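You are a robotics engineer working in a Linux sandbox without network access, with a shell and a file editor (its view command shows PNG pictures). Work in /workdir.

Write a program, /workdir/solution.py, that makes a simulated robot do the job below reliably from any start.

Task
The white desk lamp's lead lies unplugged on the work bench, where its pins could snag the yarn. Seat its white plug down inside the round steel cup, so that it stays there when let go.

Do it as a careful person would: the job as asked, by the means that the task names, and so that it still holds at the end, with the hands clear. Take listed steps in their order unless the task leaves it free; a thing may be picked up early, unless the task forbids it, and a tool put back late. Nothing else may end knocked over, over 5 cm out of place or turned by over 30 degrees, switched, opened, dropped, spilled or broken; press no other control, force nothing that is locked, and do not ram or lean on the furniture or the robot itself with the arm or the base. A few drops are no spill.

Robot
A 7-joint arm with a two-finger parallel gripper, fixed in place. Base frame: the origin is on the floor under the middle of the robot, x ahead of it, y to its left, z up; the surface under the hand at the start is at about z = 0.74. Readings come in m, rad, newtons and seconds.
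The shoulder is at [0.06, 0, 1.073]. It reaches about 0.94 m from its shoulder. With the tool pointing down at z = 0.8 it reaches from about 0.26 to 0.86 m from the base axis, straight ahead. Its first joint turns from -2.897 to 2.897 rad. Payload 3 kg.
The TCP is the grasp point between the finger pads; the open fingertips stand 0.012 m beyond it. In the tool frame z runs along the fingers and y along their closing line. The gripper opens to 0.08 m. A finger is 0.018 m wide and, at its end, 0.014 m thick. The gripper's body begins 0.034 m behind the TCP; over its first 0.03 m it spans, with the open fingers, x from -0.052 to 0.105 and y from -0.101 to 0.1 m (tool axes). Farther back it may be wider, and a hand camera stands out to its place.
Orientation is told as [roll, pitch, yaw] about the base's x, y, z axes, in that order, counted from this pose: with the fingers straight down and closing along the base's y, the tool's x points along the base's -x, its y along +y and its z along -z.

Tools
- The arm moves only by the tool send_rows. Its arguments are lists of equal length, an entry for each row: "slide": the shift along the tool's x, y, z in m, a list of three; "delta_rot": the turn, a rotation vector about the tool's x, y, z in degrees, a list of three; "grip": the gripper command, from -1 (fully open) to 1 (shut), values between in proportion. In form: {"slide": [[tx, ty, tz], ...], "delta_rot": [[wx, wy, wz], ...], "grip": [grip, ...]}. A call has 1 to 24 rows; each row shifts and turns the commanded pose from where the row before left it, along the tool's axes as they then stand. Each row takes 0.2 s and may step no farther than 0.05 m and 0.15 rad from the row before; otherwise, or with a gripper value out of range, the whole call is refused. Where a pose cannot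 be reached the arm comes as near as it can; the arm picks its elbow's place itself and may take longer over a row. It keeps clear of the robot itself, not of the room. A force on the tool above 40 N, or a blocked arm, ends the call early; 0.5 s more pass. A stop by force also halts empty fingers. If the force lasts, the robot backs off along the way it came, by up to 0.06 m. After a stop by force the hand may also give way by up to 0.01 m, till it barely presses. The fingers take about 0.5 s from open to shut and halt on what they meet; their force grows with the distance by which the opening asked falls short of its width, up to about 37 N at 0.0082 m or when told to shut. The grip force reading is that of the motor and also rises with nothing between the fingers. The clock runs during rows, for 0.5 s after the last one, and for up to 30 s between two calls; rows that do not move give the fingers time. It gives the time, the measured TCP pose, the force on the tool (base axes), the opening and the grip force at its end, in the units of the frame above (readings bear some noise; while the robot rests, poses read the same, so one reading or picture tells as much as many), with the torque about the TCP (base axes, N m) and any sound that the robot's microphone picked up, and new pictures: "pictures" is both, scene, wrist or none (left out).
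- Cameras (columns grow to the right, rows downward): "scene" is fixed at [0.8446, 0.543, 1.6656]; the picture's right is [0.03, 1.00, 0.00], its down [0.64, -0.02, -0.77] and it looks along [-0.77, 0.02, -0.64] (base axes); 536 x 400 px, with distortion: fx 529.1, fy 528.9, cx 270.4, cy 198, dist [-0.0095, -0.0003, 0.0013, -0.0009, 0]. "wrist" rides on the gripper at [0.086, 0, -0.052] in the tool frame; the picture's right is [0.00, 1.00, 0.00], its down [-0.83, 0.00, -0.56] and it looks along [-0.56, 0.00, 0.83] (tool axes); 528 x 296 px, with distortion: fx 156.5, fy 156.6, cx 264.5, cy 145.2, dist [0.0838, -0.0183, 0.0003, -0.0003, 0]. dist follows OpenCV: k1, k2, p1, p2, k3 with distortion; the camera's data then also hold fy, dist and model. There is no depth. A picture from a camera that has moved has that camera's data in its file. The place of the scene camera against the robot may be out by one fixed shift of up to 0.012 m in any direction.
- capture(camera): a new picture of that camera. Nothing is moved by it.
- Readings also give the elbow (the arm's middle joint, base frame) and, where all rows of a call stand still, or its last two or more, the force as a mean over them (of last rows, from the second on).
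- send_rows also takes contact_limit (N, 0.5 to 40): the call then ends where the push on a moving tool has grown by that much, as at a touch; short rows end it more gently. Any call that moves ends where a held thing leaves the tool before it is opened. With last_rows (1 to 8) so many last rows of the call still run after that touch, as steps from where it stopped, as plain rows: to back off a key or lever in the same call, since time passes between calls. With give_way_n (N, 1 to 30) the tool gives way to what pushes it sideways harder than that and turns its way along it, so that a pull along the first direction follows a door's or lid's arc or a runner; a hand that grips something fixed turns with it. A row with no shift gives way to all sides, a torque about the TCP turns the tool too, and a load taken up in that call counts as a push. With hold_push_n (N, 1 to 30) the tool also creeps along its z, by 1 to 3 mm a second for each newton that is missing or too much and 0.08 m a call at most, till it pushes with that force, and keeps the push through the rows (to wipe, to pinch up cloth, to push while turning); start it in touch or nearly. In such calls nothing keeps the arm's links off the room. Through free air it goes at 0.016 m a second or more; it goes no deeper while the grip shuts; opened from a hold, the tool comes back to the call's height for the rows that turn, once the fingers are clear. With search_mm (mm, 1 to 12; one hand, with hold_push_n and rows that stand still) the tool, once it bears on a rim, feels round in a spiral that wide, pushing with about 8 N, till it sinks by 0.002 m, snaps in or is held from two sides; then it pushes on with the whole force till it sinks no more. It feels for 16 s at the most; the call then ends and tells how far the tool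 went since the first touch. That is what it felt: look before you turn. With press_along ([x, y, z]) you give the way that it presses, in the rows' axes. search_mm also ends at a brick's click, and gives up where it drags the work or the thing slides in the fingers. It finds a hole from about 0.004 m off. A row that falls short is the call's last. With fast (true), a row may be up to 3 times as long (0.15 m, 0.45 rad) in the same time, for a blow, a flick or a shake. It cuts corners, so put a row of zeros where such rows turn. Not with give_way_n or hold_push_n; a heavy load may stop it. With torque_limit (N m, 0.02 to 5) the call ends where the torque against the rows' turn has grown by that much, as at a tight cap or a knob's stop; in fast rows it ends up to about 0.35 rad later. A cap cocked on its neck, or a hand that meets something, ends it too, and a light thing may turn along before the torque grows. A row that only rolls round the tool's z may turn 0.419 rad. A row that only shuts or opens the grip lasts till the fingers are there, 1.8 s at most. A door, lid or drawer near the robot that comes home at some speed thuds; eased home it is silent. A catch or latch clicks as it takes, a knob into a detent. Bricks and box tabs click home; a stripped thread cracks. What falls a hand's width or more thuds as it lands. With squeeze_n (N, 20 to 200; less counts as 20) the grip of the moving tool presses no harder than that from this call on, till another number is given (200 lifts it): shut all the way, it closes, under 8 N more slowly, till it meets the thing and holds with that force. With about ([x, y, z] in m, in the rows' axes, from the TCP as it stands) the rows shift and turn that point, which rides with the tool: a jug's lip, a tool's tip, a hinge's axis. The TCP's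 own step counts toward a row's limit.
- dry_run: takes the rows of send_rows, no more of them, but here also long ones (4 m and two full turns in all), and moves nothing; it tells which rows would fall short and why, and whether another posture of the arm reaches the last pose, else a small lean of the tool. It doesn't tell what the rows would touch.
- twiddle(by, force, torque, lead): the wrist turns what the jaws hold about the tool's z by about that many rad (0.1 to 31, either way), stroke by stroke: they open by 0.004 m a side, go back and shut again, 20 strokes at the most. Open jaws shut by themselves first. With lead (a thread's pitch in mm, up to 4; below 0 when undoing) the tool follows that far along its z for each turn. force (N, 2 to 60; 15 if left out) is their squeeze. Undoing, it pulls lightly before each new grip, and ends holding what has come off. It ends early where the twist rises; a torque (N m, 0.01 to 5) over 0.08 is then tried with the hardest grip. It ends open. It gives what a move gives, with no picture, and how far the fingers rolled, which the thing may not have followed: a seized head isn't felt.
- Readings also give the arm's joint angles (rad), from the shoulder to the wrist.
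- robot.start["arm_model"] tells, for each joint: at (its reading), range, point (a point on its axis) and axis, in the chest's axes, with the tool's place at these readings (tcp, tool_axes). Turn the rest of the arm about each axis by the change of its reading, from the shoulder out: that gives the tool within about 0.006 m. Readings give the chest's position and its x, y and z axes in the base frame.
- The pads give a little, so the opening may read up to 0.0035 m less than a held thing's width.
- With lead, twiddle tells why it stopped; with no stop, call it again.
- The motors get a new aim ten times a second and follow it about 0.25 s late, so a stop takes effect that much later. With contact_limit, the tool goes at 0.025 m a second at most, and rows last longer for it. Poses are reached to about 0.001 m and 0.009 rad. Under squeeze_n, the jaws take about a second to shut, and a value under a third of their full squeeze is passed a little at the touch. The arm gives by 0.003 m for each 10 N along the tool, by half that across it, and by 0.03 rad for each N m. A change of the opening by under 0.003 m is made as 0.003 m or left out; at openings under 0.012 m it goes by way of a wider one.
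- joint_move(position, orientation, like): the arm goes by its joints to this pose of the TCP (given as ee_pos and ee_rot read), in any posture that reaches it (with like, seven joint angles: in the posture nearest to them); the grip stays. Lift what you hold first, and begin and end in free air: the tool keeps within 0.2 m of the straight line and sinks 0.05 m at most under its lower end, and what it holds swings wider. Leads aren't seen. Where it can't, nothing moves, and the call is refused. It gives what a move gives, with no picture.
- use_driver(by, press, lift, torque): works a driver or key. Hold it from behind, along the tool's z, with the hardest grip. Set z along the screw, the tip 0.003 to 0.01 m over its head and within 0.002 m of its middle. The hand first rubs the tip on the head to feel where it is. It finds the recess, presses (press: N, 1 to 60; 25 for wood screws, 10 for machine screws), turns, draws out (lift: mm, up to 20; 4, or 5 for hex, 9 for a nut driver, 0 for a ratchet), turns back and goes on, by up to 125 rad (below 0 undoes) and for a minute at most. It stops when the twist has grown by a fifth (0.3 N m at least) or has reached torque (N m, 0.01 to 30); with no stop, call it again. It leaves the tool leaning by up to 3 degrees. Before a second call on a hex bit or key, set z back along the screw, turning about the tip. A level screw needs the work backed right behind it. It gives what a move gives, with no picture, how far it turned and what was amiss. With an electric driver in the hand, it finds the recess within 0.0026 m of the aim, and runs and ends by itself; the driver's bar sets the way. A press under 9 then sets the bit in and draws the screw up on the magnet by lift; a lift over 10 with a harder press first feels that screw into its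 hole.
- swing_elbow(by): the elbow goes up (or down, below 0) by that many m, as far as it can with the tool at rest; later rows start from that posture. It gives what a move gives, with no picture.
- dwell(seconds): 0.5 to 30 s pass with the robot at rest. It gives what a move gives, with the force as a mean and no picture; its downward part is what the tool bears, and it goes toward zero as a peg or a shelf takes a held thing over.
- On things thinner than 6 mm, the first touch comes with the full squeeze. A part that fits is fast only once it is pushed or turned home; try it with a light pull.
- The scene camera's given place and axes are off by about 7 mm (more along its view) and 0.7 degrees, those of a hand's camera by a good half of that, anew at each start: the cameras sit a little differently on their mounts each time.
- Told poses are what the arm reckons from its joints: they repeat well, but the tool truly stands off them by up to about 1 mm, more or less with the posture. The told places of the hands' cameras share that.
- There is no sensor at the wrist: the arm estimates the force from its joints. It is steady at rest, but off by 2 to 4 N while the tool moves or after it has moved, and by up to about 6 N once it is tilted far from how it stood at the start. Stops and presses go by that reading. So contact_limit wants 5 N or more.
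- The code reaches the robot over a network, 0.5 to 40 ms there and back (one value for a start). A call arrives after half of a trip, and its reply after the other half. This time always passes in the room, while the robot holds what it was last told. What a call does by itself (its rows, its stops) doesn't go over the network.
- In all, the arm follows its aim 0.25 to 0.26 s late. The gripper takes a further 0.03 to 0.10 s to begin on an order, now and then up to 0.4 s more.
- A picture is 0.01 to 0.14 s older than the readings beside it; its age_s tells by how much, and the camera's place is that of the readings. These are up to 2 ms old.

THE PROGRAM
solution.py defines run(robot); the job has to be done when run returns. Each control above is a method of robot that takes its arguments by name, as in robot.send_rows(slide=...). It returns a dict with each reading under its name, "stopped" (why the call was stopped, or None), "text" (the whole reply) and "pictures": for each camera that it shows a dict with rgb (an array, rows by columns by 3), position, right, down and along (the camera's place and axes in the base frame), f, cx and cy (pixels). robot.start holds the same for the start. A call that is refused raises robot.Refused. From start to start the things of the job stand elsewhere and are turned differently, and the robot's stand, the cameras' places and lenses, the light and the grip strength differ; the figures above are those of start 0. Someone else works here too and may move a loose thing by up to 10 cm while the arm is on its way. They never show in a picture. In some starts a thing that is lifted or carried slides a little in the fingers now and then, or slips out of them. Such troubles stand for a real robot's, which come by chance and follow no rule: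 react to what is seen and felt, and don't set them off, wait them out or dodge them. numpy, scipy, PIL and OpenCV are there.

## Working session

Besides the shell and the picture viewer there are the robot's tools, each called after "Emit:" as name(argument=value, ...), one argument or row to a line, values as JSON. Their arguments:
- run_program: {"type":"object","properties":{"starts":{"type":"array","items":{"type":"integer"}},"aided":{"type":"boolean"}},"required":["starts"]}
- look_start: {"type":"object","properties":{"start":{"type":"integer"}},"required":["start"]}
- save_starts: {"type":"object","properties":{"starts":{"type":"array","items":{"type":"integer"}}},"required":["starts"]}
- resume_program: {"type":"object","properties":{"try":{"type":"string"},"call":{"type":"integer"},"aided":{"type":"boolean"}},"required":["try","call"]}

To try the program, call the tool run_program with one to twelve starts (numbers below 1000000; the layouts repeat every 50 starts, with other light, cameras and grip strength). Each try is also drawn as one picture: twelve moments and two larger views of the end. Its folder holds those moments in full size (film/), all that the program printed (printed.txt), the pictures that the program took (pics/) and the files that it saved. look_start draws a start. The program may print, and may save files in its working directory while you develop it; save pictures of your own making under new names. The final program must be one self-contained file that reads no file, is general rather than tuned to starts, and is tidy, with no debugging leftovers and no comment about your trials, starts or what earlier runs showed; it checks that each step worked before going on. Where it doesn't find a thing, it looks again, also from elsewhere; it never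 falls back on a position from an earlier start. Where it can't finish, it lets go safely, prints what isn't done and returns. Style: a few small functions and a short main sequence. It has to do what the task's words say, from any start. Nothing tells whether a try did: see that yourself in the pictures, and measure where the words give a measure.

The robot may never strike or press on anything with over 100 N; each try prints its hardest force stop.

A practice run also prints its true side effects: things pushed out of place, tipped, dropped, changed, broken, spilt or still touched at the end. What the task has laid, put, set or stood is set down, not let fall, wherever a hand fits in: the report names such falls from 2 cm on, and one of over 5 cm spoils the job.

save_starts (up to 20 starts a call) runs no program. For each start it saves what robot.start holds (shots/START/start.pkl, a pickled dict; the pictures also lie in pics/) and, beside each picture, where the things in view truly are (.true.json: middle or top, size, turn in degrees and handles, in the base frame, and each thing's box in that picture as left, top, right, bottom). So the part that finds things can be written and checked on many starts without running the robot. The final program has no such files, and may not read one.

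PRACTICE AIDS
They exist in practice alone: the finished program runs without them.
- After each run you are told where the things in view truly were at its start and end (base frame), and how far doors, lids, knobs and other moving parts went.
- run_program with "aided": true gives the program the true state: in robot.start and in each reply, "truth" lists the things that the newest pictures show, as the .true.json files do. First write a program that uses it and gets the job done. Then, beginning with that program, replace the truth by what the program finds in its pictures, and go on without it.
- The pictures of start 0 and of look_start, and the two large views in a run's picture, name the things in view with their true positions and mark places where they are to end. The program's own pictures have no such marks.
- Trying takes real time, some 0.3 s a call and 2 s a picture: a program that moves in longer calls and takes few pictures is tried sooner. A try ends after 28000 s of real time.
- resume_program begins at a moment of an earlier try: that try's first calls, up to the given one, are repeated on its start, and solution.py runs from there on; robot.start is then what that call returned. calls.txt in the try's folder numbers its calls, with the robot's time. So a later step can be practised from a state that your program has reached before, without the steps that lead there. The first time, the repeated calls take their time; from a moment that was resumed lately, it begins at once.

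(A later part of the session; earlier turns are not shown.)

Emit:
run_program(
  starts=[134861,416677,814139,432815,978282,503855,668634,948256,853175,374453],
)

```text
start 134861: the program ran to its end; ended at 57 s after 42 calls; force stops 0; side effects: none; picture: runs/057_start134861/film.png
truly, at the start (base frame, m): desk lamp plug middle [0.597, 0.442, 0.761], turned -43.0 degrees; steel cup top [0.218, 0.398, 0.744], turned 94.0 degrees
truly, at the end (base frame, m): desk lamp plug middle [0.225, 0.395, 0.786], turned 52.0 degrees; steel cup top [0.219, 0.398, 0.744], turned 94.0 degrees; steel cup middle [0.219, 0.398, 0.798], turned 94.0 degrees; desk lamp cord middle [0.408, 0.446, 0.786]; woven sample middle [0.41, 0.619, 0.741], its own corners [[0.258, 0.62, 0.742], [0.415, 0.471, 0.741], [0.554, 0.615, 0.741], [0.397, 0.764, 0.741]], 100% lying open; pencil middle [0.293, 0.697, 0.744], turned 43.0 degrees; old warp slip middle [0.205, 0.735, 0.74], its own corners [[0.135, 0.76, 0.74], [0.217, 0.662, 0.74], [0.275, 0.711, 0.74], [0.193, 0.808, 0.74]], 100% lying open
truly, parts that move: yarn scale tare button slides from 0 (shut) to 2 (open) mm: -0 at the start, -0 to -0 on the way, -0 at the end; desk lamp switch slides from 0 (shut) to 2 (open) mm: -0 at the start, -0 to -0 on the way, -0 at the end
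The plug is in the cup.

start 416677: the program ran to its end; ended at 124 s after 91 calls; force stops 0; side effects: none; picture: runs/057_start416677/film.png
truly, at the start (base frame, m): desk lamp plug middle [0.06, 0.784, 0.761], turned 2.0 degrees; steel cup top [0.072, 0.628, 0.744], turned -37.0 degrees
truly, at the end (base frame, m): desk lamp plug middle [0.076, 0.633, 0.792], turned 130.0 degrees; steel cup middle [0.072, 0.627, 0.798], turned -38.0 degrees; desk lamp cord middle [0.078, 0.791, 0.781]; desk lamp middle [-0.026, 0.942, 0.968], turned -78.0 degrees; desk lamp switch middle [0.054, 0.91, 0.762], slid to -0.0 (shut 0.0, open 0.002); woven sample middle [-0.198, 0.777, 0.741], its own corners [[-0.306, 0.671, 0.742], [-0.089, 0.676, 0.741], [-0.093, 0.876, 0.741], [-0.31, 0.871, 0.741]], 100% lying open
truly, parts that move: yarn scale tare button slides from 0 (shut) to 2 (open) mm: -0 at the start, -0 to -0 on the way, -0 at the end; desk lamp switch slides from 0 (shut) to 2 (open) mm: -0 at the start, -0 to -0 on the way, -0 at the end; tool drawer slides from 0 (shut) to 300 (open) mm: 0 at the start, 0 to 0 on the way, 0 at the end
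The plug is in the cup.

start 814139: the program ran to its end; ended at 57 s after 43 calls; force stops 0; side effects: none; picture: runs/057_start814139/film.png
truly, at the start (base frame, m): desk lamp plug middle [0.668, 0.512, 0.761], turned -43.0 degrees; steel cup middle [0.365, 0.513, 0.798], turned -144.0 degrees; woven sample middle [0.48, 0.69, 0.741], its own corners [[0.329, 0.691, 0.742], [0.486, 0.542, 0.741], [0.625, 0.685, 0.741], [0.467, 0.835, 0.741]], 100% lying open
truly, at the end (base frame, m): desk lamp plug middle [0.372, 0.511, 0.787], turned 49.0 degrees; steel cup middle [0.365, 0.513, 0.798], turned -145.0 degrees; desk lamp cord middle [0.555, 0.54, 0.783]; woven sample middle [0.48, 0.69, 0.741], its own corners [[0.329, 0.691, 0.742], [0.486, 0.542, 0.741], [0.625, 0.685, 0.741], [0.467, 0.835, 0.741]], 100% lying open; pencil middle [0.364, 0.767, 0.744], turned 43.0 degrees; old warp slip middle [0.276, 0.806, 0.74], its own corners [[0.206, 0.83, 0.74], [0.287, 0.733, 0.74], [0.346, 0.782, 0.74], [0.264, 0.879, 0.74]], 100% lying open; yarn scale tare button middle [0.636, 0.756, 0.759], slid to -0.0 (shut 0.0, open 0.002); desk lamp switch middle [0.708, 0.611, 0.762], slid to -0.0 (shut 0.0, open 0.002); desk lamp middle [0.733, 0.693, 0.968], turned -164.0 degrees
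truly, parts that move: yarn scale tare button slides from 0 (shut) to 2 (open) mm: -0 at the start, -0 to -0 on the way, -0 at the end; desk lamp switch slides from 0 (shut) to 2 (open) mm: -0 at the start, -0 to -0 on the way, -0 at the end
The plug is in the cup.

start 432815: the program ran to its end; ended at 113 s after 81 calls; force stops 0; side effects: none; picture: runs/057_start432815/film.png
truly, at the start (base frame, m): desk lamp plug middle [0.11, 0.784, 0.761], turned 2.0 degrees; steel cup top [0.002, 0.702, 0.744], turned -87.0 degrees; steel cup middle [0.002, 0.702, 0.798], turned -87.0 degrees
truly, at the end (base frame, m): desk lamp plug middle [0.006, 0.705, 0.793], turned 111.0 degrees; steel cup middle [0.0, 0.702, 0.798], turned -87.0 degrees; desk lamp cord middle [0.072, 0.825, 0.779]; desk lamp middle [0.027, 0.949, 0.968], turned -89.0 degrees; woven sample middle [-0.148, 0.777, 0.741], its own corners [[-0.256, 0.671, 0.742], [-0.039, 0.676, 0.741], [-0.043, 0.876, 0.741], [-0.26, 0.871, 0.741]], 100% lying open; desk lamp switch middle [0.1, 0.903, 0.762], slid to -0.0 (shut 0.0, open 0.002); yarn scale tare button middle [-0.085, 0.934, 0.759], slid to -0.0 (shut 0.0, open 0.002); pencil middle [-0.285, 0.75, 0.744], turned 88.0 degrees; yarn scale middle [-0.14, 1.02, 0.749], turned 0.0 degrees; old warp slip middle [-0.375, 0.715, 0.74], its own corners [[-0.442, 0.683, 0.74], [-0.315, 0.672, 0.74], [-0.308, 0.747, 0.74], [-0.435, 0.758, 0.74]], 100% lying open; tool drawer middle [-0.232, 0.586, 0.626], slid to 0.0 (shut 0.0, open 0.3)
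truly, parts that move: yarn scale tare button slides from 0 (shut) to 2 (open) mm: -0 at the start, -0 to -0 on the way, -0 at the end; desk lamp switch slides from 0 (shut) to 2 (open) mm: -0 at the start, -0 to -0 on the way, -0 at the end; tool drawer slides from 0 (shut) to 300 (open) mm: 0 at the start, 0 to 0 on the way, 0 at the end; ball winder crank turns from 0 (shut) to 360 (open) degrees: -0 at the start, -0 to -0 on the way, -0 at the end
The plug is in the cup.

start 978282: the program ran to its end; ended at 109 s after 81 calls; force stops 0; side effects: none; picture: runs/057_start978282/film.png
truly, at the start (base frame, m): desk lamp plug middle [0.11, 0.784, 0.761], turned 2.0 degrees; steel cup top [0.062, 0.658, 0.744], turned 71.0 degrees; steel cup middle [0.062, 0.658, 0.798], turned 71.0 degrees
truly, at the end (base frame, m): desk lamp plug middle [0.069, 0.662, 0.791], turned 118.0 degrees; steel cup middle [0.063, 0.658, 0.798], turned 70.0 degrees; desk lamp cord middle [0.103, 0.802, 0.781]; desk lamp middle [0.033, 0.951, 0.968], turned -88.0 degrees; desk lamp switch middle [0.107, 0.907, 0.762], slid to -0.0 (shut 0.0, open 0.002); woven sample middle [-0.148, 0.777, 0.741], its own corners [[-0.256, 0.671, 0.742], [-0.039, 0.676, 0.741], [-0.043, 0.876, 0.741], [-0.26, 0.871, 0.741]], 100% lying open; yarn scale tare button middle [-0.085, 0.934, 0.759], slid to -0.0 (shut 0.0, open 0.002); pencil middle [-0.285, 0.75, 0.744], turned 88.0 degrees; yarn scale middle [-0.14, 1.02, 0.749], turned 0.0 degrees
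truly, parts that move: yarn scale tare button slides from 0 (shut) to 2 (open) mm: -0 at the start, -0 to -0 on the way, -0 at the end; desk lamp switch slides from 0 (shut) to 2 (open) mm: -0 at the start, -0 to -0 on the way, -0 at the end
The plug is in the cup.

start 503855: the program ran to its end; ended at 113 s after 81 calls; force stops 0; side effects: none; picture: runs/057_start503855/film.png
truly, at the start (base frame, m): desk lamp plug middle [0.11, 0.784, 0.761], turned 2.0 degrees; steel cup top [0.115, 0.661, 0.744], turned 4.0 degrees
truly, at the end (base frame, m): desk lamp plug middle [0.12, 0.665, 0.793], turned 128.0 degrees; steel cup middle [0.115, 0.66, 0.798], turned 3.0 degrees; desk lamp cord middle [0.119, 0.798, 0.781]; desk lamp middle [0.028, 0.946, 0.968], turned -87.0 degrees; desk lamp switch middle [0.102, 0.903, 0.762], slid to -0.0 (shut 0.0, open 0.002); woven sample middle [-0.148, 0.777, 0.741], its own corners [[-0.256, 0.671, 0.742], [-0.039, 0.676, 0.741], [-0.043, 0.876, 0.741], [-0.26, 0.871, 0.741]], 100% lying open; yarn scale tare button middle [-0.085, 0.934, 0.759], slid to -0.0 (shut 0.0, open 0.002)
truly, parts that move: yarn scale tare button slides from 0 (shut) to 2 (open) mm: -0 at the start, -0 to -0 on the way, -0 at the end; desk lamp switch slides from 0 (shut) to 2 (open) mm: -0 at the start, -0 to -0 on the way, -0 at the end; tool drawer slides from 0 (shut) to 300 (open) mm: 0 at the start, 0 to 0 on the way, 0 at the end
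The plug is in the cup.

start 668634: the program ran to its end; ended at 125 s after 92 calls; force stops 0; side effects: none; picture: runs/057_start668634/film.png
truly, at the start (base frame, m): desk lamp plug middle [0.16, 0.734, 0.761], turned 2.0 degrees; steel cup top [0.095, 0.63, 0.744], turned -70.0 degrees
truly, at the end (base frame, m): desk lamp plug middle [0.101, 0.633, 0.792], turned 115.0 degrees; steel cup middle [0.095, 0.629, 0.798], turned -70.0 degrees; desk lamp cord middle [0.143, 0.761, 0.78]; desk lamp middle [0.083, 0.904, 0.968], turned -91.0 degrees; desk lamp switch middle [0.155, 0.856, 0.762], slid to -0.0 (shut 0.0, open 0.002); woven sample middle [-0.098, 0.727, 0.741], its own corners [[-0.206, 0.621, 0.742], [0.011, 0.626, 0.741], [0.007, 0.826, 0.741], [-0.21, 0.821, 0.741]], 100% lying open; yarn scale tare button middle [-0.035, 0.884, 0.759], slid to -0.0 (shut 0.0, open 0.002); pencil middle [-0.235, 0.7, 0.744], turned 88.0 degrees; yarn scale middle [-0.09, 0.97, 0.749], turned 0.0 degrees
truly, parts that move: yarn scale tare button slides from 0 (shut) to 2 (open) mm: -0 at the start, -0 to -0 on the way, -0 at the end; desk lamp switch slides from 0 (shut) to 2 (open) mm: -0 at the start, -0 to -0 on the way, -0 at the end
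The plug is in the cup.

start 948256: the program ran to its end; ended at 59 s after 43 calls; force stops 0; side effects: none; picture: runs/057_start948256/film.png
truly, at the start (base frame, m): desk lamp plug middle [0.632, 0.477, 0.761], turned -43.0 degrees
truly, at the end (base frame, m): desk lamp plug middle [0.288, 0.56, 0.786], turned 37.0 degrees; steel cup middle [0.283, 0.564, 0.798], turned 84.0 degrees; desk lamp cord middle [0.474, 0.549, 0.784]; pencil middle [0.329, 0.732, 0.744], turned 43.0 degrees; woven sample middle [0.445, 0.654, 0.741], its own corners [[0.293, 0.656, 0.742], [0.45, 0.506, 0.741], [0.589, 0.65, 0.741], [0.432, 0.8, 0.741]], 100% lying open; old warp slip middle [0.24, 0.771, 0.74], its own corners [[0.171, 0.795, 0.74], [0.252, 0.698, 0.74], [0.31, 0.747, 0.74], [0.229, 0.844, 0.74]], 100% lying open; yarn scale tare button middle [0.6, 0.721, 0.759], slid to -0.0 (shut 0.0, open 0.002); warp card middle [0.134, 0.87, 0.74], turned -41.0 degrees; desk lamp switch middle [0.65, 0.587, 0.762], slid to -0.0 (shut 0.0, open 0.002); desk lamp middle [0.699, 0.658, 0.968], turned 178.0 degrees; ball winder crank middle [0.474, 0.948, 0.769], turned to -0.0 degrees (shut 0.0, open 360.0)
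truly, parts that move: yarn scale tare button slides from 0 (shut) to 2 (open) mm: -0 at the start, -0 to -0 on the way, -0 at the end; desk lamp switch slides from 0 (shut) to 2 (open) mm: -0 at the start, -0 to -0 on the way, -0 at the end; ball winder crank turns from 0 (shut) to 360 (open) degrees: -0 at the start, -0 to -0 on the way, -0 at the end
The plug is in the cup.

start 853175: the program ran to its end; ended at 57 s after 42 calls; force stops 0; side effects: none; picture: runs/057_start853175/film.png
truly, at the start (base frame, m): desk lamp plug middle [0.668, 0.442, 0.761], turned -43.0 degrees; steel cup middle [0.372, 0.509, 0.798], turned 129.0 degrees
truly, at the end (base frame, m): desk lamp plug middle [0.378, 0.506, 0.787], turned 42.0 degrees; steel cup middle [0.372, 0.509, 0.798], turned 129.0 degrees; desk lamp cord middle [0.564, 0.503, 0.782]; woven sample middle [0.48, 0.619, 0.741], its own corners [[0.329, 0.62, 0.742], [0.486, 0.471, 0.741], [0.625, 0.615, 0.741], [0.467, 0.764, 0.741]], 100% lying open; pencil middle [0.364, 0.697, 0.744], turned 43.0 degrees; old warp slip middle [0.276, 0.735, 0.74], its own corners [[0.206, 0.76, 0.74], [0.287, 0.662, 0.74], [0.346, 0.711, 0.74], [0.264, 0.808, 0.74]], 100% lying open; yarn scale tare button middle [0.636, 0.685, 0.759], slid to -0.0 (shut 0.0, open 0.002); tool drawer middle [0.286, 0.544, 0.626], slid to 0.0 (shut 0.0, open 0.3); desk lamp middle [0.726, 0.629, 0.968], turned -161.0 degrees; desk lamp switch middle [0.705, 0.546, 0.762], slid to -0.0 (shut 0.0, open 0.002); yarn scale middle [0.658, 0.785, 0.749], turned -45.0 degrees; warp card middle [0.17, 0.834, 0.74], turned -41.0 degrees; ball winder crank middle [0.51, 0.913, 0.769], turned to -0.0 degrees (shut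 0.0, open 360.0)
truly, parts that move: yarn scale tare button slides from 0 (shut) to 2 (open) mm: -0 at the start, -0 to -0 on the way, -0 at the end; desk lamp switch slides from 0 (shut) to 2 (open) mm: -0 at the start, -0 to -0 on the way, -0 at the end; tool drawer slides from 0 (shut) to 300 (open) mm: 0 at the start, 0 to 0 on the way, 0 at the end; ball winder crank turns from 0 (shut) to 360 (open) degrees: -0 at the start, -0 to -0 on the way, -0 at the end
The plug is in the cup.

start 374453: the program ran to its end; ended at 54 s after 43 calls; force stops 0; side effects: none; picture: runs/057_start374453/film.png
truly, at the start (base frame, m): desk lamp plug middle [0.11, 0.734, 0.761], turned 2.0 degrees; steel cup middle [0.056, 0.536, 0.798], turned -136.0 degrees
truly, at the end (base frame, m): desk lamp plug middle [0.062, 0.54, 0.789], turned 108.0 degrees; steel cup middle [0.056, 0.536, 0.798], turned -136.0 degrees; desk lamp cord middle [0.114, 0.718, 0.782]; woven sample middle [-0.148, 0.727, 0.741], its own corners [[-0.256, 0.621, 0.742], [-0.039, 0.626, 0.741], [-0.043, 0.826, 0.741], [-0.26, 0.821, 0.741]], 100% lying open; desk lamp middle [0.031, 0.901, 0.968], turned -84.0 degrees; desk lamp switch middle [0.108, 0.862, 0.762], slid to -0.0 (shut 0.0, open 0.002); yarn scale tare button middle [-0.085, 0.884, 0.759], slid to -0.0 (shut 0.0, open 0.002); pencil middle [-0.285, 0.7, 0.744], turned 88.0 degrees
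truly, parts that move: yarn scale tare button slides from 0 (shut) to 2 (open) mm: -0 at the start, -0 to -0 on the way, -0 at the end; desk lamp switch slides from 0 (shut) to 2 (open) mm: -0 at the start, -0 to -0 on the way, -0 at the end
The plug is in the cup.
```

Emit:
run_program(
  starts=[337592,258385,822993,196400,833169,988520,138721,535087,794178,146248],
)

```text
start 337592: the program ran to its end; ended at 103 s after 77 calls; force stops 0; side effects: none; picture: runs/058_start337592/film.png
truly, at the start (base frame, m): desk lamp plug middle [0.16, 0.834, 0.761], turned 2.0 degrees; steel cup middle [0.146, 0.602, 0.798], turned 14.0 degrees
truly, at the end (base frame, m): desk lamp plug middle [0.152, 0.605, 0.791], turned 127.0 degrees; steel cup middle [0.147, 0.6, 0.798], turned 13.0 degrees; desk lamp cord middle [0.164, 0.775, 0.783]; desk lamp switch middle [0.144, 0.945, 0.762], slid to -0.0 (shut 0.0, open 0.002); desk lamp middle [0.086, 1.008, 0.968], turned -104.0 degrees; woven sample middle [-0.098, 0.827, 0.741], its own corners [[-0.206, 0.721, 0.742], [0.011, 0.726, 0.741], [0.007, 0.926, 0.741], [-0.21, 0.921, 0.741]], 100% lying open
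truly, parts that move: tool drawer slides from 0 (shut) to 300 (open) mm: 0 at the start, 0 to 0 on the way, 0 at the end; yarn scale tare button slides from 0 (shut) to 2 (open) mm: -0 at the start, -0 to -0 on the way, -0 at the end; desk lamp switch slides from 0 (shut) to 2 (open) mm: -0 at the start, -0 to -0 on the way, -0 at the end
The plug is in the cup.

start 258385: the program ran to its end; ended at 57 s after 43 calls; force stops 0; side effects: none; picture: runs/058_start258385/film.png
truly, at the start (base frame, m): desk lamp plug middle [0.11, 0.834, 0.761], turned 2.0 degrees; steel cup top [0.075, 0.52, 0.744], turned -28.0 degrees; steel cup middle [0.075, 0.52, 0.798], turned -28.0 degrees
truly, at the end (base frame, m): desk lamp plug middle [0.08, 0.525, 0.789], turned 114.0 degrees; steel cup top [0.074, 0.52, 0.744], turned -28.0 degrees; steel cup middle [0.074, 0.52, 0.798], turned -28.0 degrees; desk lamp cord middle [0.107, 0.714, 0.784]; woven sample middle [-0.148, 0.827, 0.741], its own corners [[-0.256, 0.721, 0.742], [-0.039, 0.726, 0.741], [-0.043, 0.926, 0.741], [-0.26, 0.921, 0.741]], 100% lying open; desk lamp switch middle [0.086, 0.94, 0.762], slid to -0.0 (shut 0.0, open 0.002)
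truly, parts that move: yarn scale tare button slides from 0 (shut) to 2 (open) mm: -0 at the start, -0 to -0 on the way, -0 at the end; desk lamp switch slides from 0 (shut) to 2 (open) mm: -0 at the start, -0 to -0 on the way, -0 at the end; tool drawer slides from 0 (shut) to 300 (open) mm: 0 at the start, 0 to 0 on the way, 0 at the end
The plug is in the cup.

start 822993: the program ran to its end; ended at 57 s after 44 calls; force stops 0; side effects: none; picture: runs/058_start822993/film.png
truly, at the start (base frame, m): desk lamp plug middle [0.632, 0.477, 0.761], turned -43.0 degrees; steel cup top [0.26, 0.467, 0.744], turned -112.0 degrees
truly, at the end (base frame, m): desk lamp plug middle [0.265, 0.464, 0.788], turned 48.0 degrees; steel cup top [0.26, 0.467, 0.744], turned -112.0 degrees; steel cup middle [0.26, 0.467, 0.798], turned -112.0 degrees; desk lamp cord middle [0.451, 0.501, 0.785]; woven sample middle [0.445, 0.654, 0.741], its own corners [[0.293, 0.656, 0.742], [0.45, 0.506, 0.741], [0.589, 0.65, 0.741], [0.432, 0.8, 0.741]], 100% lying open; pencil middle [0.329, 0.732, 0.744], turned 43.0 degrees; old warp slip middle [0.24, 0.771, 0.74], its own corners [[0.171, 0.795, 0.74], [0.252, 0.698, 0.74], [0.31, 0.747, 0.74], [0.229, 0.844, 0.74]], 100% lying open; desk lamp switch middle [0.658, 0.591, 0.762], slid to -0.0 (shut 0.0, open 0.002); yarn scale tare button middle [0.6, 0.721, 0.759], slid to -0.0 (shut 0.0, open 0.002)
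truly, parts that move: yarn scale tare button slides from 0 (shut) to 2 (open) mm: -0 at the start, -0 to -0 on the way, -0 at the end; desk lamp switch slides from 0 (shut) to 2 (open) mm: -0 at the start, -0 to -0 on the way, -0 at the end
The plug is in the cup.

start 196400: the program ran to its end; ended at 114 s after 82 calls; force stops 0; side effects: none; picture: runs/058_start196400/film.png
truly, at the start (base frame, m): desk lamp plug middle [0.11, 0.739, 0.761], turned 1.0 degrees; steel cup middle [0.145, 0.645, 0.798], turned -174.0 degrees
truly, at the end (base frame, m): desk lamp plug middle [0.149, 0.649, 0.786], turned 122.0 degrees; steel cup middle [0.144, 0.644, 0.798], turned -174.0 degrees; desk lamp cord middle [0.135, 0.763, 0.781]; desk lamp middle [0.031, 0.899, 0.968], turned -85.0 degrees; desk lamp switch middle [0.107, 0.858, 0.762], slid to -0.0 (shut 0.0, open 0.002); yarn scale tare button middle [-0.085, 0.884, 0.759], slid to -0.0 (shut 0.0, open 0.002); woven sample middle [-0.148, 0.727, 0.741], its own corners [[-0.256, 0.621, 0.742], [-0.039, 0.626, 0.741], [-0.043, 0.826, 0.741], [-0.26, 0.821, 0.741]], 100% lying open
truly, parts that move: yarn scale tare button slides from 0 (shut) to 2 (open) mm: -0 at the start, -0 to -0 on the way, -0 at the end; desk lamp switch slides from 0 (shut) to 2 (open) mm: -0 at the start, -0 to -0 on the way, -0 at the end
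The plug is in the cup.

start 833169: the program ran to its end; ended at 56 s after 43 calls; force stops 0; side effects: none; picture: runs/058_start833169/film.png
truly, at the start (base frame, m): desk lamp plug middle [0.597, 0.442, 0.761], turned -43.0 degrees; steel cup middle [0.253, 0.407, 0.798], turned 101.0 degrees
truly, at the end (base frame, m): desk lamp plug middle [0.259, 0.405, 0.789], turned 50.0 degrees; steel cup middle [0.253, 0.407, 0.798], turned 101.0 degrees; desk lamp cord middle [0.444, 0.448, 0.783]; woven sample middle [0.41, 0.619, 0.741], its own corners [[0.258, 0.62, 0.742], [0.415, 0.471, 0.741], [0.554, 0.615, 0.741], [0.397, 0.764, 0.741]], 100% lying open; pencil middle [0.293, 0.697, 0.744], turned 43.0 degrees; tool drawer middle [0.215, 0.544, 0.626], slid to 0.0 (shut 0.0, open 0.3); old warp slip middle [0.205, 0.735, 0.74], its own corners [[0.135, 0.76, 0.74], [0.217, 0.662, 0.74], [0.275, 0.711, 0.74], [0.193, 0.808, 0.74]], 100% lying open; desk lamp switch middle [0.627, 0.545, 0.762], slid to -0.0 (shut 0.0, open 0.002); yarn scale tare button middle [0.565, 0.685, 0.759], slid to -0.0 (shut 0.0, open 0.002); desk lamp middle [0.669, 0.62, 0.968], turned -177.0 degrees
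truly, parts that move: yarn scale tare button slides from 0 (shut) to 2 (open) mm: -0 at the start, -0 to -0 on the way, -0 at the end; desk lamp switch slides from 0 (shut) to 2 (open) mm: -0 at the start, -0 to -0 on the way, -0 at the end; tool drawer slides from 0 (shut) to 300 (open) mm: 0 at the start, 0 to 0 on the way, 0 at the end
The plug is in the cup.

start 988520: the program ran to its end; ended at 54 s after 43 calls; force stops 0; side effects: none; picture: runs/058_start988520/film.png
truly, at the start (base frame, m): desk lamp plug middle [0.11, 0.784, 0.761], turned 2.0 degrees; steel cup middle [0.113, 0.568, 0.798], turned 88.0 degrees
truly, at the end (base frame, m): desk lamp plug middle [0.118, 0.572, 0.788], turned 111.0 degrees; steel cup middle [0.113, 0.568, 0.798], turned 88.0 degrees; desk lamp cord middle [0.141, 0.759, 0.782]; desk lamp middle [0.029, 0.944, 0.968], turned -79.0 degrees; desk lamp switch middle [0.108, 0.911, 0.762], slid to -0.0 (shut 0.0, open 0.002); woven sample middle [-0.148, 0.777, 0.741], its own corners [[-0.256, 0.671, 0.742], [-0.039, 0.676, 0.741], [-0.043, 0.876, 0.741], [-0.26, 0.871, 0.741]], 100% lying open; yarn scale tare button middle [-0.085, 0.934, 0.759], slid to -0.0 (shut 0.0, open 0.002)
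truly, parts that move: yarn scale tare button slides from 0 (shut) to 2 (open) mm: -0 at the start, -0 to -0 on the way, -0 at the end; desk lamp switch slides from 0 (shut) to 2 (open) mm: -0 at the start, -0 to -0 on the way, -0 at the end
The plug is in the cup.

start 138721: the program ran to its end; ended at 58 s after 43 calls; force stops 0; side effects: none; picture: runs/058_start138721/film.png
truly, at the start (base frame, m): desk lamp plug middle [0.597, 0.512, 0.761], turned -43.0 degrees; steel cup top [0.304, 0.516, 0.744], turned -94.0 degrees; steel cup middle [0.304, 0.516, 0.798], turned -94.0 degrees; woven sample middle [0.41, 0.69, 0.741], its own corners [[0.258, 0.691, 0.742], [0.415, 0.542, 0.741], [0.554, 0.685, 0.741], [0.397, 0.835, 0.741]], 100% lying open
truly, at the end (base frame, m): desk lamp plug middle [0.311, 0.513, 0.787], turned 49.0 degrees; steel cup middle [0.304, 0.516, 0.798], turned -94.0 degrees; desk lamp cord middle [0.495, 0.542, 0.783]; woven sample middle [0.41, 0.69, 0.741], its own corners [[0.258, 0.691, 0.742], [0.415, 0.542, 0.741], [0.554, 0.685, 0.741], [0.397, 0.835, 0.741]], 100% lying open; pencil middle [0.293, 0.767, 0.744], turned 43.0 degrees; old warp slip middle [0.205, 0.806, 0.74], its own corners [[0.135, 0.83, 0.74], [0.217, 0.733, 0.74], [0.275, 0.782, 0.74], [0.193, 0.879, 0.74]], 100% lying open; desk lamp middle [0.652, 0.695, 0.968], turned -158.0 degrees; yarn scale tare button middle [0.565, 0.756, 0.759], slid to -0.0 (shut 0.0, open 0.002); desk lamp switch middle [0.636, 0.61, 0.762], slid to -0.0 (shut 0.0, open 0.002)
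truly, parts that move: yarn scale tare button slides from 0 (shut) to 2 (open) mm: -0 at the start, -0 to -0 on the way, -0 at the end; desk lamp switch slides from 0 (shut) to 2 (open) mm: -0 at the start, -0 to -0 on the way, -0 at the end
The plug is in the cup.

start 535087: the program ran to its end; ended at 138 s after 102 calls; force stops 0; side effects: none; picture: runs/058_start535087/film.png
truly, at the start (base frame, m): desk lamp plug middle [0.11, 0.834, 0.761], turned 2.0 degrees
truly, at the end (base frame, m): desk lamp plug middle [0.134, 0.685, 0.792], turned 133.0 degrees; steel cup middle [0.13, 0.68, 0.798], turned 0.0 degrees; desk lamp cord middle [0.124, 0.824, 0.783]; desk lamp middle [0.037, 1.004, 0.968], turned -97.0 degrees; desk lamp switch middle [0.102, 0.948, 0.762], slid to -0.0 (shut 0.0, open 0.002); woven sample middle [-0.148, 0.827, 0.741], its own corners [[-0.256, 0.721, 0.742], [-0.039, 0.726, 0.741], [-0.043, 0.926, 0.741], [-0.26, 0.921, 0.741]], 100% lying open; yarn scale tare button middle [-0.085, 0.984, 0.759], slid to -0.0 (shut 0.0, open 0.002)
truly, parts that move: yarn scale tare button slides from 0 (shut) to 2 (open) mm: -0 at the start, -0 to -0 on the way, -0 at the end; desk lamp switch slides from 0 (shut) to 2 (open) mm: -0 at the start, -0 to -0 on the way, -0 at the end
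The plug is in the cup.

start 794178: the program ran to its end; ended at 56 s after 45 calls; force stops 0; side effects: none; picture: runs/058_start794178/film.png
truly, at the start (base frame, m): desk lamp plug middle [0.11, 0.784, 0.761], turned 2.0 degrees; steel cup top [0.023, 0.482, 0.744], turned 144.0 degrees
truly, at the end (base frame, m): desk lamp plug middle [0.028, 0.486, 0.788], turned 108.0 degrees; steel cup top [0.023, 0.482, 0.744], turned 144.0 degrees; steel cup middle [0.023, 0.482, 0.798], turned 144.0 degrees; desk lamp cord middle [0.073, 0.671, 0.784]; woven sample middle [-0.148, 0.777, 0.741], its own corners [[-0.256, 0.671, 0.742], [-0.039, 0.676, 0.741], [-0.043, 0.876, 0.741], [-0.26, 0.871, 0.741]], 100% lying open; desk lamp switch middle [0.072, 0.884, 0.762], slid to -0.0 (shut 0.0, open 0.002); desk lamp middle [0.029, 0.959, 0.968], turned -117.0 degrees; pencil middle [-0.285, 0.75, 0.744], turned 88.0 degrees
truly, parts that move: yarn scale tare button slides from 0 (shut) to 2 (open) mm: -0 at the start, -0 to -0 on the way, -0 at the end; desk lamp switch slides from 0 (shut) to 2 (open) mm: -0 at the start, -0 to -0 on the way, -0 at the end; tool drawer slides from 0 (shut) to 300 (open) mm: 0 at the start, 0 to 0 on the way, 0 at the end
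The plug is in the cup.

start 146248: the program ran to its end; ended at 60 s after 43 calls; force stops 0; side effects: none; picture: runs/058_start146248/film.png
truly, at the start (base frame, m): desk lamp plug middle [0.632, 0.548, 0.761], turned -43.0 degrees; steel cup middle [0.329, 0.606, 0.798], turned -50.0 degrees
truly, at the end (base frame, m): desk lamp plug middle [0.334, 0.602, 0.788], turned 40.0 degrees; steel cup middle [0.329, 0.606, 0.798], turned -51.0 degrees; desk lamp cord middle [0.519, 0.603, 0.783]; woven sample middle [0.445, 0.725, 0.741], its own corners [[0.293, 0.726, 0.742], [0.45, 0.577, 0.741], [0.589, 0.721, 0.741], [0.432, 0.87, 0.741]], 100% lying open; pencil middle [0.329, 0.803, 0.744], turned 43.0 degrees; old warp slip middle [0.24, 0.841, 0.74], its own corners [[0.171, 0.866, 0.74], [0.252, 0.768, 0.74], [0.31, 0.817, 0.74], [0.229, 0.915, 0.74]], 100% lying open; yarn scale tare button middle [0.6, 0.791, 0.759], slid to -0.0 (shut 0.0, open 0.002); desk lamp middle [0.696, 0.731, 0.968], turned -166.0 degrees; desk lamp switch middle [0.667, 0.65, 0.762], slid to -0.0 (shut 0.0, open 0.002); warp card middle [0.134, 0.94, 0.74], turned -41.0 degrees; yarn scale middle [0.622, 0.891, 0.749], turned -45.0 degrees
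truly, parts that move: yarn scale tare button slides from 0 (shut) to 2 (open) mm: -0 at the start, -0 to -0 on the way, -0 at the end; desk lamp switch slides from 0 (shut) to 2 (open) mm: -0 at the start, -0 to -0 on the way, -0 at the end; ball winder crank turns from 0 (shut) to 360 (open) degrees: -0 at the start, -0 to -0 on the way, -0 at the end
The plug is in the cup.
```

Emit:
run_program(
  starts=[719964,254102,584367,615741,342990,67080,874973,559557,334797,348546],
)

```text
start 719964: the program ran to its end; ended at 79 s after 61 calls; force stops 0; side effects: none; picture: runs/059_start719964/film.png
truly, at the start (base frame, m): desk lamp plug middle [0.06, 0.734, 0.761], turned 2.0 degrees; steel cup top [0.041, 0.539, 0.744], turned -49.0 degrees; steel cup middle [0.041, 0.539, 0.798], turned -49.0 degrees
truly, at the end (base frame, m): desk lamp plug middle [0.048, 0.519, 0.788], turned 111.0 degrees; steel cup middle [0.042, 0.516, 0.798], turned -49.0 degrees; desk lamp cord middle [0.079, 0.701, 0.783]; desk lamp middle [-0.023, 0.893, 0.968], turned -84.0 degrees; desk lamp switch middle [0.053, 0.855, 0.762], slid to -0.0 (shut 0.0, open 0.002); woven sample middle [-0.198, 0.727, 0.741], its own corners [[-0.306, 0.621, 0.742], [-0.089, 0.626, 0.741], [-0.093, 0.826, 0.741], [-0.31, 0.821, 0.741]], 100% lying open; yarn scale tare button middle [-0.135, 0.884, 0.759], slid to -0.0 (shut 0.0, open 0.002)
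truly, parts that move: yarn scale tare button slides from 0 (shut) to 2 (open) mm: -0 at the start, -0 to -0 on the way, -0 at the end; tool drawer slides from 0 (shut) to 300 (open) mm: 0 at the start, 0 to 0 on the way, 0 at the end; desk lamp switch slides from 0 (shut) to 2 (open) mm: -0 at the start, -0 to -0 on the way, -0 at the end
The plug is in the cup.

start 254102: the program ran to its end; ended at 112 s after 79 calls; force stops 0; side effects: none; picture: runs/059_start254102/film.png
truly, at the start (base frame, m): desk lamp plug middle [0.11, 0.834, 0.761], turned 2.0 degrees; steel cup top [0.148, 0.725, 0.744], turned -165.0 degrees
truly, at the end (base frame, m): desk lamp plug middle [0.152, 0.73, 0.793], turned 131.0 degrees; steel cup middle [0.148, 0.724, 0.798], turned -165.0 degrees; desk lamp cord middle [0.136, 0.859, 0.781]; desk lamp middle [0.026, 0.993, 0.968], turned -80.0 degrees; desk lamp switch middle [0.105, 0.96, 0.762], slid to -0.0 (shut 0.0, open 0.002); woven sample middle [-0.148, 0.827, 0.741], its own corners [[-0.256, 0.721, 0.742], [-0.039, 0.726, 0.741], [-0.043, 0.926, 0.741], [-0.26, 0.921, 0.741]], 100% lying open; yarn scale tare button middle [-0.085, 0.984, 0.759], slid to -0.0 (shut 0.0, open 0.002)
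truly, parts that move: yarn scale tare button slides from 0 (shut) to 2 (open) mm: -0 at the start, -0 to -0 on the way, -0 at the end; desk lamp switch slides from 0 (shut) to 2 (open) mm: -0 at the start, -0 to -0 on the way, -0 at the end
The plug is in the cup.

start 584367: the program ran to its end; ended at 57 s after 42 calls; force stops 0; side effects: none; picture: runs/059_start584367/film.png
truly, at the start (base frame, m): desk lamp plug middle [0.632, 0.477, 0.761], turned -43.0 degrees; steel cup top [0.235, 0.414, 0.744], turned -80.0 degrees; steel cup middle [0.235, 0.414, 0.798], turned -80.0 degrees
truly, at the end (base frame, m): desk lamp plug middle [0.241, 0.412, 0.787], turned 53.0 degrees; steel cup top [0.235, 0.415, 0.744], turned -80.0 degrees; steel cup middle [0.235, 0.415, 0.798], turned -80.0 degrees; desk lamp cord middle [0.422, 0.473, 0.786]; woven sample middle [0.445, 0.654, 0.741], its own corners [[0.293, 0.656, 0.742], [0.45, 0.506, 0.741], [0.589, 0.65, 0.741], [0.432, 0.8, 0.741]], 100% lying open; pencil middle [0.329, 0.732, 0.744], turned 43.0 degrees; tool drawer middle [0.25, 0.579, 0.626], slid to 0.0 (shut 0.0, open 0.3); old warp slip middle [0.24, 0.771, 0.74], its own corners [[0.171, 0.795, 0.74], [0.252, 0.698, 0.74], [0.31, 0.747, 0.74], [0.229, 0.844, 0.74]], 100% lying open
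truly, parts that move: yarn scale tare button slides from 0 (shut) to 2 (open) mm: -0 at the start, -0 to -0 on the way, -0 at the end; desk lamp switch slides from 0 (shut) to 2 (open) mm: -0 at the start, -0 to -0 on the way, -0 at the end; tool drawer slides from 0 (shut) to 300 (open) mm: 0 at the start, 0 to 0 on the way, 0 at the end
The plug is in the cup.

start 615741: the program ran to its end; ended at 57 s after 43 calls; force stops 0; side effects: none; picture: runs/059_start615741/film.png
truly, at the start (base frame, m): desk lamp plug middle [0.667, 0.513, 0.761], turned -43.0 degrees; steel cup top [0.305, 0.4, 0.744], turned 92.0 degrees; steel cup middle [0.305, 0.4, 0.798], turned 92.0 degrees
truly, at the end (base frame, m): desk lamp plug middle [0.312, 0.399, 0.788], turned 55.0 degrees; steel cup top [0.305, 0.401, 0.744], turned 92.0 degrees; steel cup middle [0.305, 0.401, 0.798], turned 92.0 degrees; desk lamp cord middle [0.487, 0.477, 0.785]; woven sample middle [0.48, 0.69, 0.741], its own corners [[0.328, 0.691, 0.742], [0.486, 0.542, 0.741], [0.624, 0.686, 0.741], [0.467, 0.835, 0.741]], 100% lying open; tool drawer middle [0.285, 0.615, 0.626], slid to 0.0 (shut 0.0, open 0.3); pencil middle [0.364, 0.767, 0.744], turned 43.0 degrees; old warp slip middle [0.275, 0.806, 0.74], its own corners [[0.206, 0.83, 0.74], [0.287, 0.733, 0.74], [0.345, 0.782, 0.74], [0.264, 0.879, 0.74]], 100% lying open
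truly, parts that move: yarn scale tare button slides from 0 (shut) to 2 (open) mm: -0 at the start, -0 to -0 on the way, -0 at the end; desk lamp switch slides from 0 (shut) to 2 (open) mm: -0 at the start, -0 to -0 on the way, -0 at the end; tool drawer slides from 0 (shut) to 300 (open) mm: 0 at the start, 0 to 0 on the way, 0 at the end
The plug is in the cup.

start 342990: the program ran to its end; ended at 56 s after 43 calls; force stops 0; side effects: none; picture: runs/059_start342990/film.png
truly, at the start (base frame, m): desk lamp plug middle [0.11, 0.784, 0.761], turned 2.0 degrees; steel cup middle [0.022, 0.521, 0.798], turned 39.0 degrees
truly, at the end (base frame, m): desk lamp plug middle [0.028, 0.525, 0.788], turned 106.0 degrees; steel cup middle [0.022, 0.521, 0.798], turned 39.0 degrees; desk lamp cord middle [0.083, 0.704, 0.783]; woven sample middle [-0.148, 0.777, 0.741], its own corners [[-0.256, 0.671, 0.742], [-0.039, 0.676, 0.741], [-0.043, 0.876, 0.741], [-0.26, 0.871, 0.741]], 100% lying open; desk lamp switch middle [0.085, 0.888, 0.762], slid to -0.0 (shut 0.0, open 0.002); desk lamp middle [0.029, 0.953, 0.968], turned -107.0 degrees; pencil middle [-0.285, 0.75, 0.744], turned 88.0 degrees; tool drawer middle [-0.232, 0.586, 0.626], slid to 0.0 (shut 0.0, open 0.3); yarn scale tare button middle [-0.085, 0.934, 0.759], slid to -0.0 (shut 0.0, open 0.002)
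truly, parts that move: yarn scale tare button slides from 0 (shut) to 2 (open) mm: -0 at the start, -0 to -0 on the way, -0 at the end; desk lamp switch slides from 0 (shut) to 2 (open) mm: -0 at the start, -0 to -0 on the way, -0 at the end; tool drawer slides from 0 (shut) to 300 (open) mm: 0 at the start, 0 to 0 on the way, 0 at the end
The plug is in the cup.

start 67080: the program ran to its end; ended at 58 s after 45 calls; force stops 0; side effects: none; picture: runs/059_start67080/film.png
truly, at the start (base frame, m): desk lamp plug middle [0.632, 0.548, 0.761], turned -43.0 degrees; steel cup top [0.338, 0.362, 0.744], turned -113.0 degrees
truly, at the end (base frame, m): desk lamp plug middle [0.344, 0.361, 0.788], turned 63.0 degrees; steel cup middle [0.338, 0.362, 0.798], turned -113.0 degrees; desk lamp cord middle [0.5, 0.469, 0.785]; woven sample middle [0.445, 0.725, 0.741], its own corners [[0.293, 0.726, 0.742], [0.45, 0.577, 0.741], [0.589, 0.721, 0.741], [0.432, 0.87, 0.741]], 100% lying open
truly, parts that move: desk lamp switch slides from 0 (shut) to 2 (open) mm: -0 at the start, -0 to -0 on the way, -0 at the end; yarn scale tare button slides from 0 (shut) to 2 (open) mm: -0 at the start, -0 to -0 on the way, -0 at the end; tool drawer slides from 0 (shut) to 300 (open) mm: 0 at the start, 0 to 0 on the way, 0 at the end
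The plug is in the cup.

start 874973: the program ran to its end; ended at 59 s after 45 calls; force stops 0; side effects: none; picture: runs/059_start874973/film.png
truly, at the start (base frame, m): desk lamp plug middle [0.668, 0.442, 0.761], turned -43.0 degrees; steel cup top [0.322, 0.53, 0.744], turned -180.0 degrees
truly, at the end (base frame, m): desk lamp plug middle [0.329, 0.526, 0.786], turned 41.0 degrees; steel cup top [0.323, 0.53, 0.744], turned -180.0 degrees; steel cup middle [0.323, 0.53, 0.798], turned -180.0 degrees; desk lamp cord middle [0.514, 0.519, 0.784]; pencil middle [0.364, 0.697, 0.744], turned 43.0 degrees; woven sample middle [0.48, 0.619, 0.741], its own corners [[0.329, 0.62, 0.742], [0.486, 0.471, 0.741], [0.625, 0.615, 0.741], [0.467, 0.764, 0.741]], 100% lying open; old warp slip middle [0.276, 0.735, 0.74], its own corners [[0.206, 0.76, 0.74], [0.287, 0.662, 0.74], [0.346, 0.711, 0.74], [0.264, 0.808, 0.74]], 100% lying open; yarn scale tare button middle [0.636, 0.685, 0.759], slid to -0.0 (shut 0.0, open 0.002); warp card middle [0.17, 0.834, 0.74], turned -41.0 degrees; desk lamp switch middle [0.684, 0.56, 0.762], slid to -0.0 (shut 0.0, open 0.002); desk lamp middle [0.729, 0.633, 0.968], turned -179.0 degrees; ball winder crank middle [0.51, 0.913, 0.769], turned to -0.0 degrees (shut 0.0, open 360.0); yarn scale middle [0.658, 0.785, 0.749], turned -45.0 degrees
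truly, parts that move: yarn scale tare button slides from 0 (shut) to 2 (open) mm: -0 at the start, -0 to -0 on the way, -0 at the end; desk lamp switch slides from 0 (shut) to 2 (open) mm: -0 at the start, -0 to -0 on the way, -0 at the end; ball winder crank turns from 0 (shut) to 360 (open) degrees: -0 at the start, -0 to -0 on the way, -0 at the end
The plug is in the cup.

start 559557: the program ran to its end; ended at 56 s after 45 calls; force stops 0; side effects: none; picture: runs/059_start559557/film.png
truly, at the start (base frame, m): desk lamp plug middle [0.16, 0.834, 0.761], turned 2.0 degrees; steel cup middle [0.067, 0.629, 0.798], turned -5.0 degrees
truly, at the end (base frame, m): desk lamp plug middle [0.073, 0.631, 0.788], turned 99.0 degrees; steel cup middle [0.067, 0.629, 0.798], turned -5.0 degrees; desk lamp cord middle [0.144, 0.803, 0.783]; woven sample middle [-0.098, 0.827, 0.741], its own corners [[-0.206, 0.721, 0.742], [0.011, 0.726, 0.741], [0.007, 0.926, 0.741], [-0.21, 0.921, 0.741]], 100% lying open; desk lamp middle [0.084, 1.003, 0.968], turned -94.0 degrees; desk lamp switch middle [0.153, 0.952, 0.762], slid to -0.0 (shut 0.0, open 0.002); yarn scale tare button middle [-0.035, 0.984, 0.759], slid to -0.0 (shut 0.0, open 0.002); pencil middle [-0.235, 0.8, 0.744], turned 88.0 degrees; tool drawer middle [-0.182, 0.636, 0.626], slid to 0.0 (shut 0.0, open 0.3)
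truly, parts that move: yarn scale tare button slides from 0 (shut) to 2 (open) mm: -0 at the start, -0 to -0 on the way, -0 at the end; desk lamp switch slides from 0 (shut) to 2 (open) mm: -0 at the start, -0 to -0 on the way, -0 at the end; tool drawer slides from 0 (shut) to 300 (open) mm: 0 at the start, 0 to 0 on the way, 0 at the end
The plug is in the cup.

start 334797: the program ran to its end; ended at 56 s after 43 calls; force stops 0; side effects: none; picture: runs/059_start334797/film.png
truly, at the start (base frame, m): desk lamp plug middle [0.06, 0.834, 0.761], turned 2.0 degrees; steel cup top [0.09, 0.586, 0.744], turned -52.0 degrees; steel cup middle [0.09, 0.586, 0.798], turned -52.0 degrees
truly, at the end (base frame, m): desk lamp plug middle [0.094, 0.591, 0.789], turned 119.0 degrees; steel cup top [0.09, 0.586, 0.744], turned -52.0 degrees; steel cup middle [0.09, 0.586, 0.798], turned -52.0 degrees; desk lamp cord middle [0.099, 0.778, 0.783]; desk lamp switch middle [0.054, 0.952, 0.762], slid to -0.0 (shut 0.0, open 0.002); desk lamp middle [-0.018, 0.999, 0.968], turned -90.0 degrees; woven sample middle [-0.198, 0.827, 0.741], its own corners [[-0.306, 0.721, 0.742], [-0.089, 0.726, 0.741], [-0.093, 0.926, 0.741], [-0.31, 0.921, 0.741]], 100% lying open
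truly, parts that move: desk lamp switch slides from 0 (shut) to 2 (open) mm: -0 at the start, -0 to -0 on the way, -0 at the end; yarn scale tare button slides from 0 (shut) to 2 (open) mm: -0 at the start, -0 to -0 on the way, -0 at the end
The plug is in the cup.

start 348546: the program ran to its end; ended at 57 s after 43 calls; force stops 0; side effects: none; picture: runs/059_start348546/film.png
truly, at the start (base frame, m): desk lamp plug middle [0.632, 0.477, 0.761], turned -43.0 degrees
truly, at the end (base frame, m): desk lamp plug middle [0.266, 0.367, 0.789], turned 52.0 degrees; steel cup middle [0.26, 0.369, 0.798], turned 83.0 degrees; desk lamp cord middle [0.442, 0.447, 0.784]; woven sample middle [0.445, 0.654, 0.741], its own corners [[0.293, 0.656, 0.742], [0.45, 0.506, 0.741], [0.589, 0.65, 0.741], [0.432, 0.8, 0.741]], 100% lying open; tool drawer middle [0.25, 0.579, 0.626], slid to 0.0 (shut 0.0, open 0.3); pencil middle [0.329, 0.732, 0.744], turned 43.0 degrees; old warp slip middle [0.24, 0.771, 0.74], its own corners [[0.17, 0.795, 0.74], [0.252, 0.698, 0.74], [0.31, 0.747, 0.74], [0.228, 0.844, 0.74]], 100% lying open
truly, parts that move: yarn scale tare button slides from 0 (shut) to 2 (open) mm: -0 at the start, -0 to -0 on the way, -0 at the end; desk lamp switch slides from 0 (shut) to 2 (open) mm: -0 at the start, -0 to -0 on the way, -0 at the end; tool drawer slides from 0 (shut) to 300 (open) mm: 0 at the start, 0 to 0 on the way, 0 at the end
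The plug is in the cup.
```

View /workdir/runs/059_start719964/film.png

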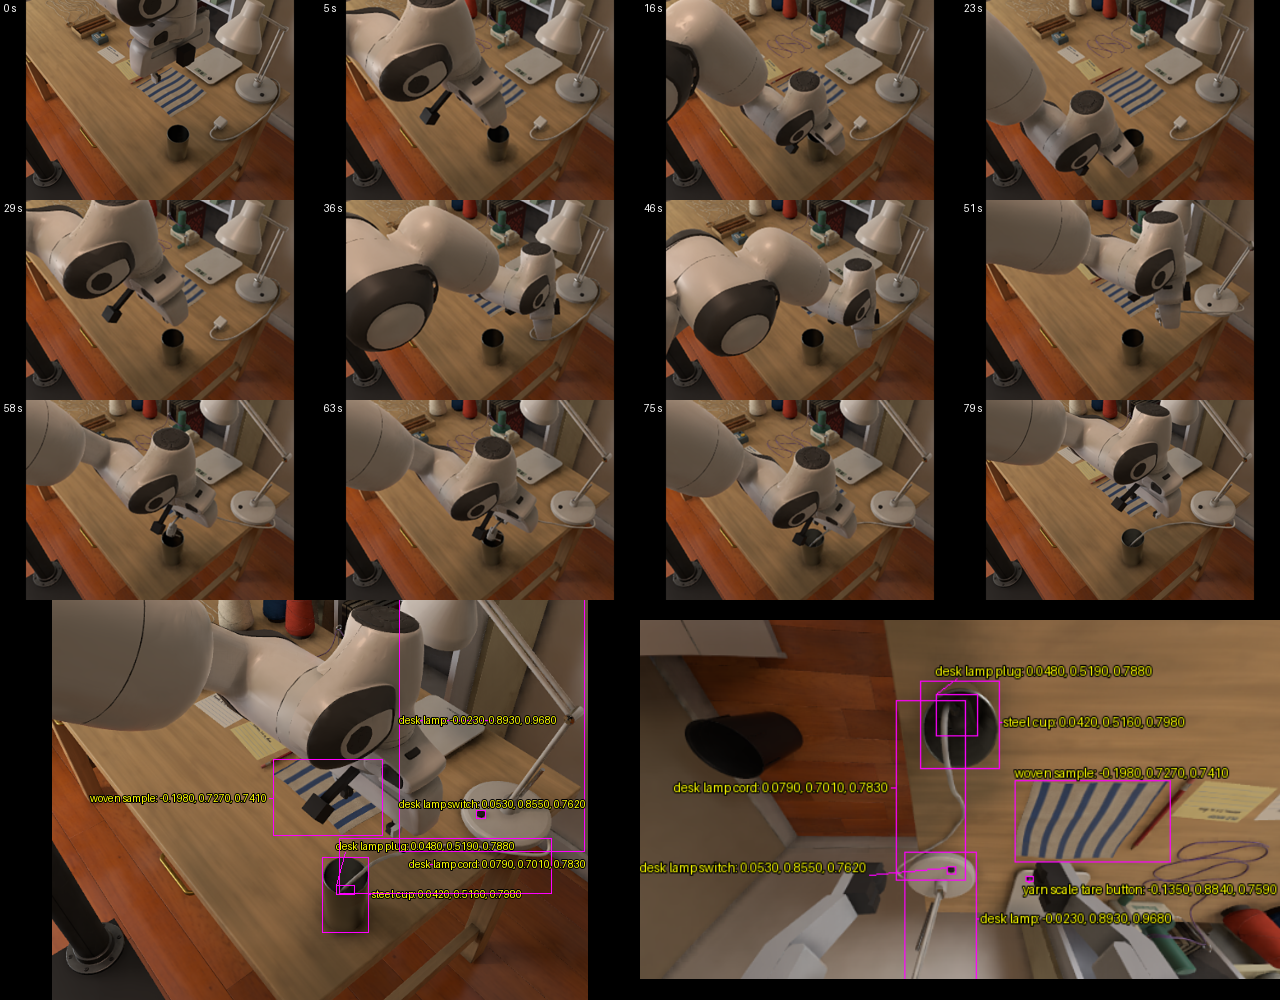

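```bash
cd /workdir; cat runs/05[5-9]_*/printed.txt | sort | uniq -c; for d in runs/05[5-9]_*; do cmp -s $d/solution.py solution.py || echo "differs $d"; done; head -70 runs/059_start719964/calls.txt | cut -c1-200; ls runs/059_start719964/film runs/059_start719964/pics | head -70; python3 - <<'E'
import cv2,glob,numpy as np
order=[719964, 254102, 584367, 615741, 342990, 67080, 874973, 559557, 334797, 348546]
ims=[]
for s in order:
    f=sorted(glob.glob(f'/workdir/runs/059_start{s}/pics/*wrist.png'))[-1]
    im=cv2.imread(f)[0:200,150:380]; im=cv2.resize(im,None,fx=1.3,fy=1.3,interpolation=cv2.INTER_CUBIC)
    cv2.putText(im,str(s),(3,16),0,.55,(0,255,0),2); ims.append(im)
cv2.imwrite('/workdir/tmp/last_ten.png',np.vstack([np.hstack(ims[:5]),np.hstack(ims[5:])]))
E
```

```text
     50 The plug is in the cup.
1 3.5 s joint_move
2 4.3 s send_rows
3 5.1 s send_rows
4 5.9 s send_rows
5 8.0 s send_rows
6 8.8 s send_rows
7 9.5 s send_rows
8 10.7 s send_rows
9 11.4 s send_rows
10 14.6 s send_rows
11 15.7 s send_rows
12 16.5 s send_rows
13 18.0 s send_rows
14 18.8 s send_rows
15 19.9 s send_rows
16 20.7 s send_rows
17 23.2 s send_rows
18 24.8 s send_rows
19 25.9 s send_rows
20 26.7 s send_rows
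21 28.2 s send_rows
22 29.0 s send_rows
23 31.7 s send_rows
24 32.5 s send_rows
25 33.7 s send_rows
26 35.8 s send_rows
27 37.3 s send_rows
28 38.7 s send_rows
29 41.1 s send_rows
30 42.1 s send_rows
31 43.0 s send_rows
32 43.8 s send_rows
33 44.7 s send_rows
34 46.3 s send_rows
35 47.8 s send_rows
36 50.6 s send_rows
37 51.3 s send_rows
38 53.8 s send_rows
39 54.5 s send_rows
40 55.6 s send_rows
41 56.3 s send_rows
42 57.6 s send_rows
43 58.4 s send_rows
44 59.2 s send_rows
45 60.0 s send_rows
46 60.8 s send_rows
47 62.2 s send_rows
48 62.9 s send_rows
49 64.3 s send_rows
50 65.1 s send_rows
51 66.3 s send_rows
52 67.1 s send_rows
53 68.5 s send_rows
54 69.3 s send_rows
55 72.1 s send_rows
56 73.1 s send_rows
57 74.6 s send_rows
58 75.8 s send_rows
59 76.9 s send_rows
60 77.7 s send_rows
61 79.0 s send_rows
runs/059_start719964/film:
00_0s.png
01_5s.png
02_16s.png
03_23s.png
04_29s.png
05_36s.png
06_46s.png
07_51s.png
08_58s.png
09_63s.png
10_75s.png
11_79s.png

runs/059_start719964/pics:
000_scene.json
000_scene.png
000_wrist.json
000_wrist.png
002_wrist.json
002_wrist.png
005_wrist.json
005_wrist.png
007_wrist.json
007_wrist.png
011_wrist.json
011_wrist.png
024_wrist.json
024_wrist.png
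026_wrist.json
026_wrist.png
029_wrist.json
029_wrist.png
045_wrist.json
045_wrist.png
048_wrist.json
048_wrist.png
050_wrist.json
050_wrist.png
053_wrist.json
053_wrist.png
055_wrist.json
055_wrist.png
058_wrist.json
058_wrist.png
061_wrist.json
061_wrist.png
063_wrist.json
063_wrist.png
066_wrist.json
066_wrist.png
073_wrist.json
073_wrist.png
```

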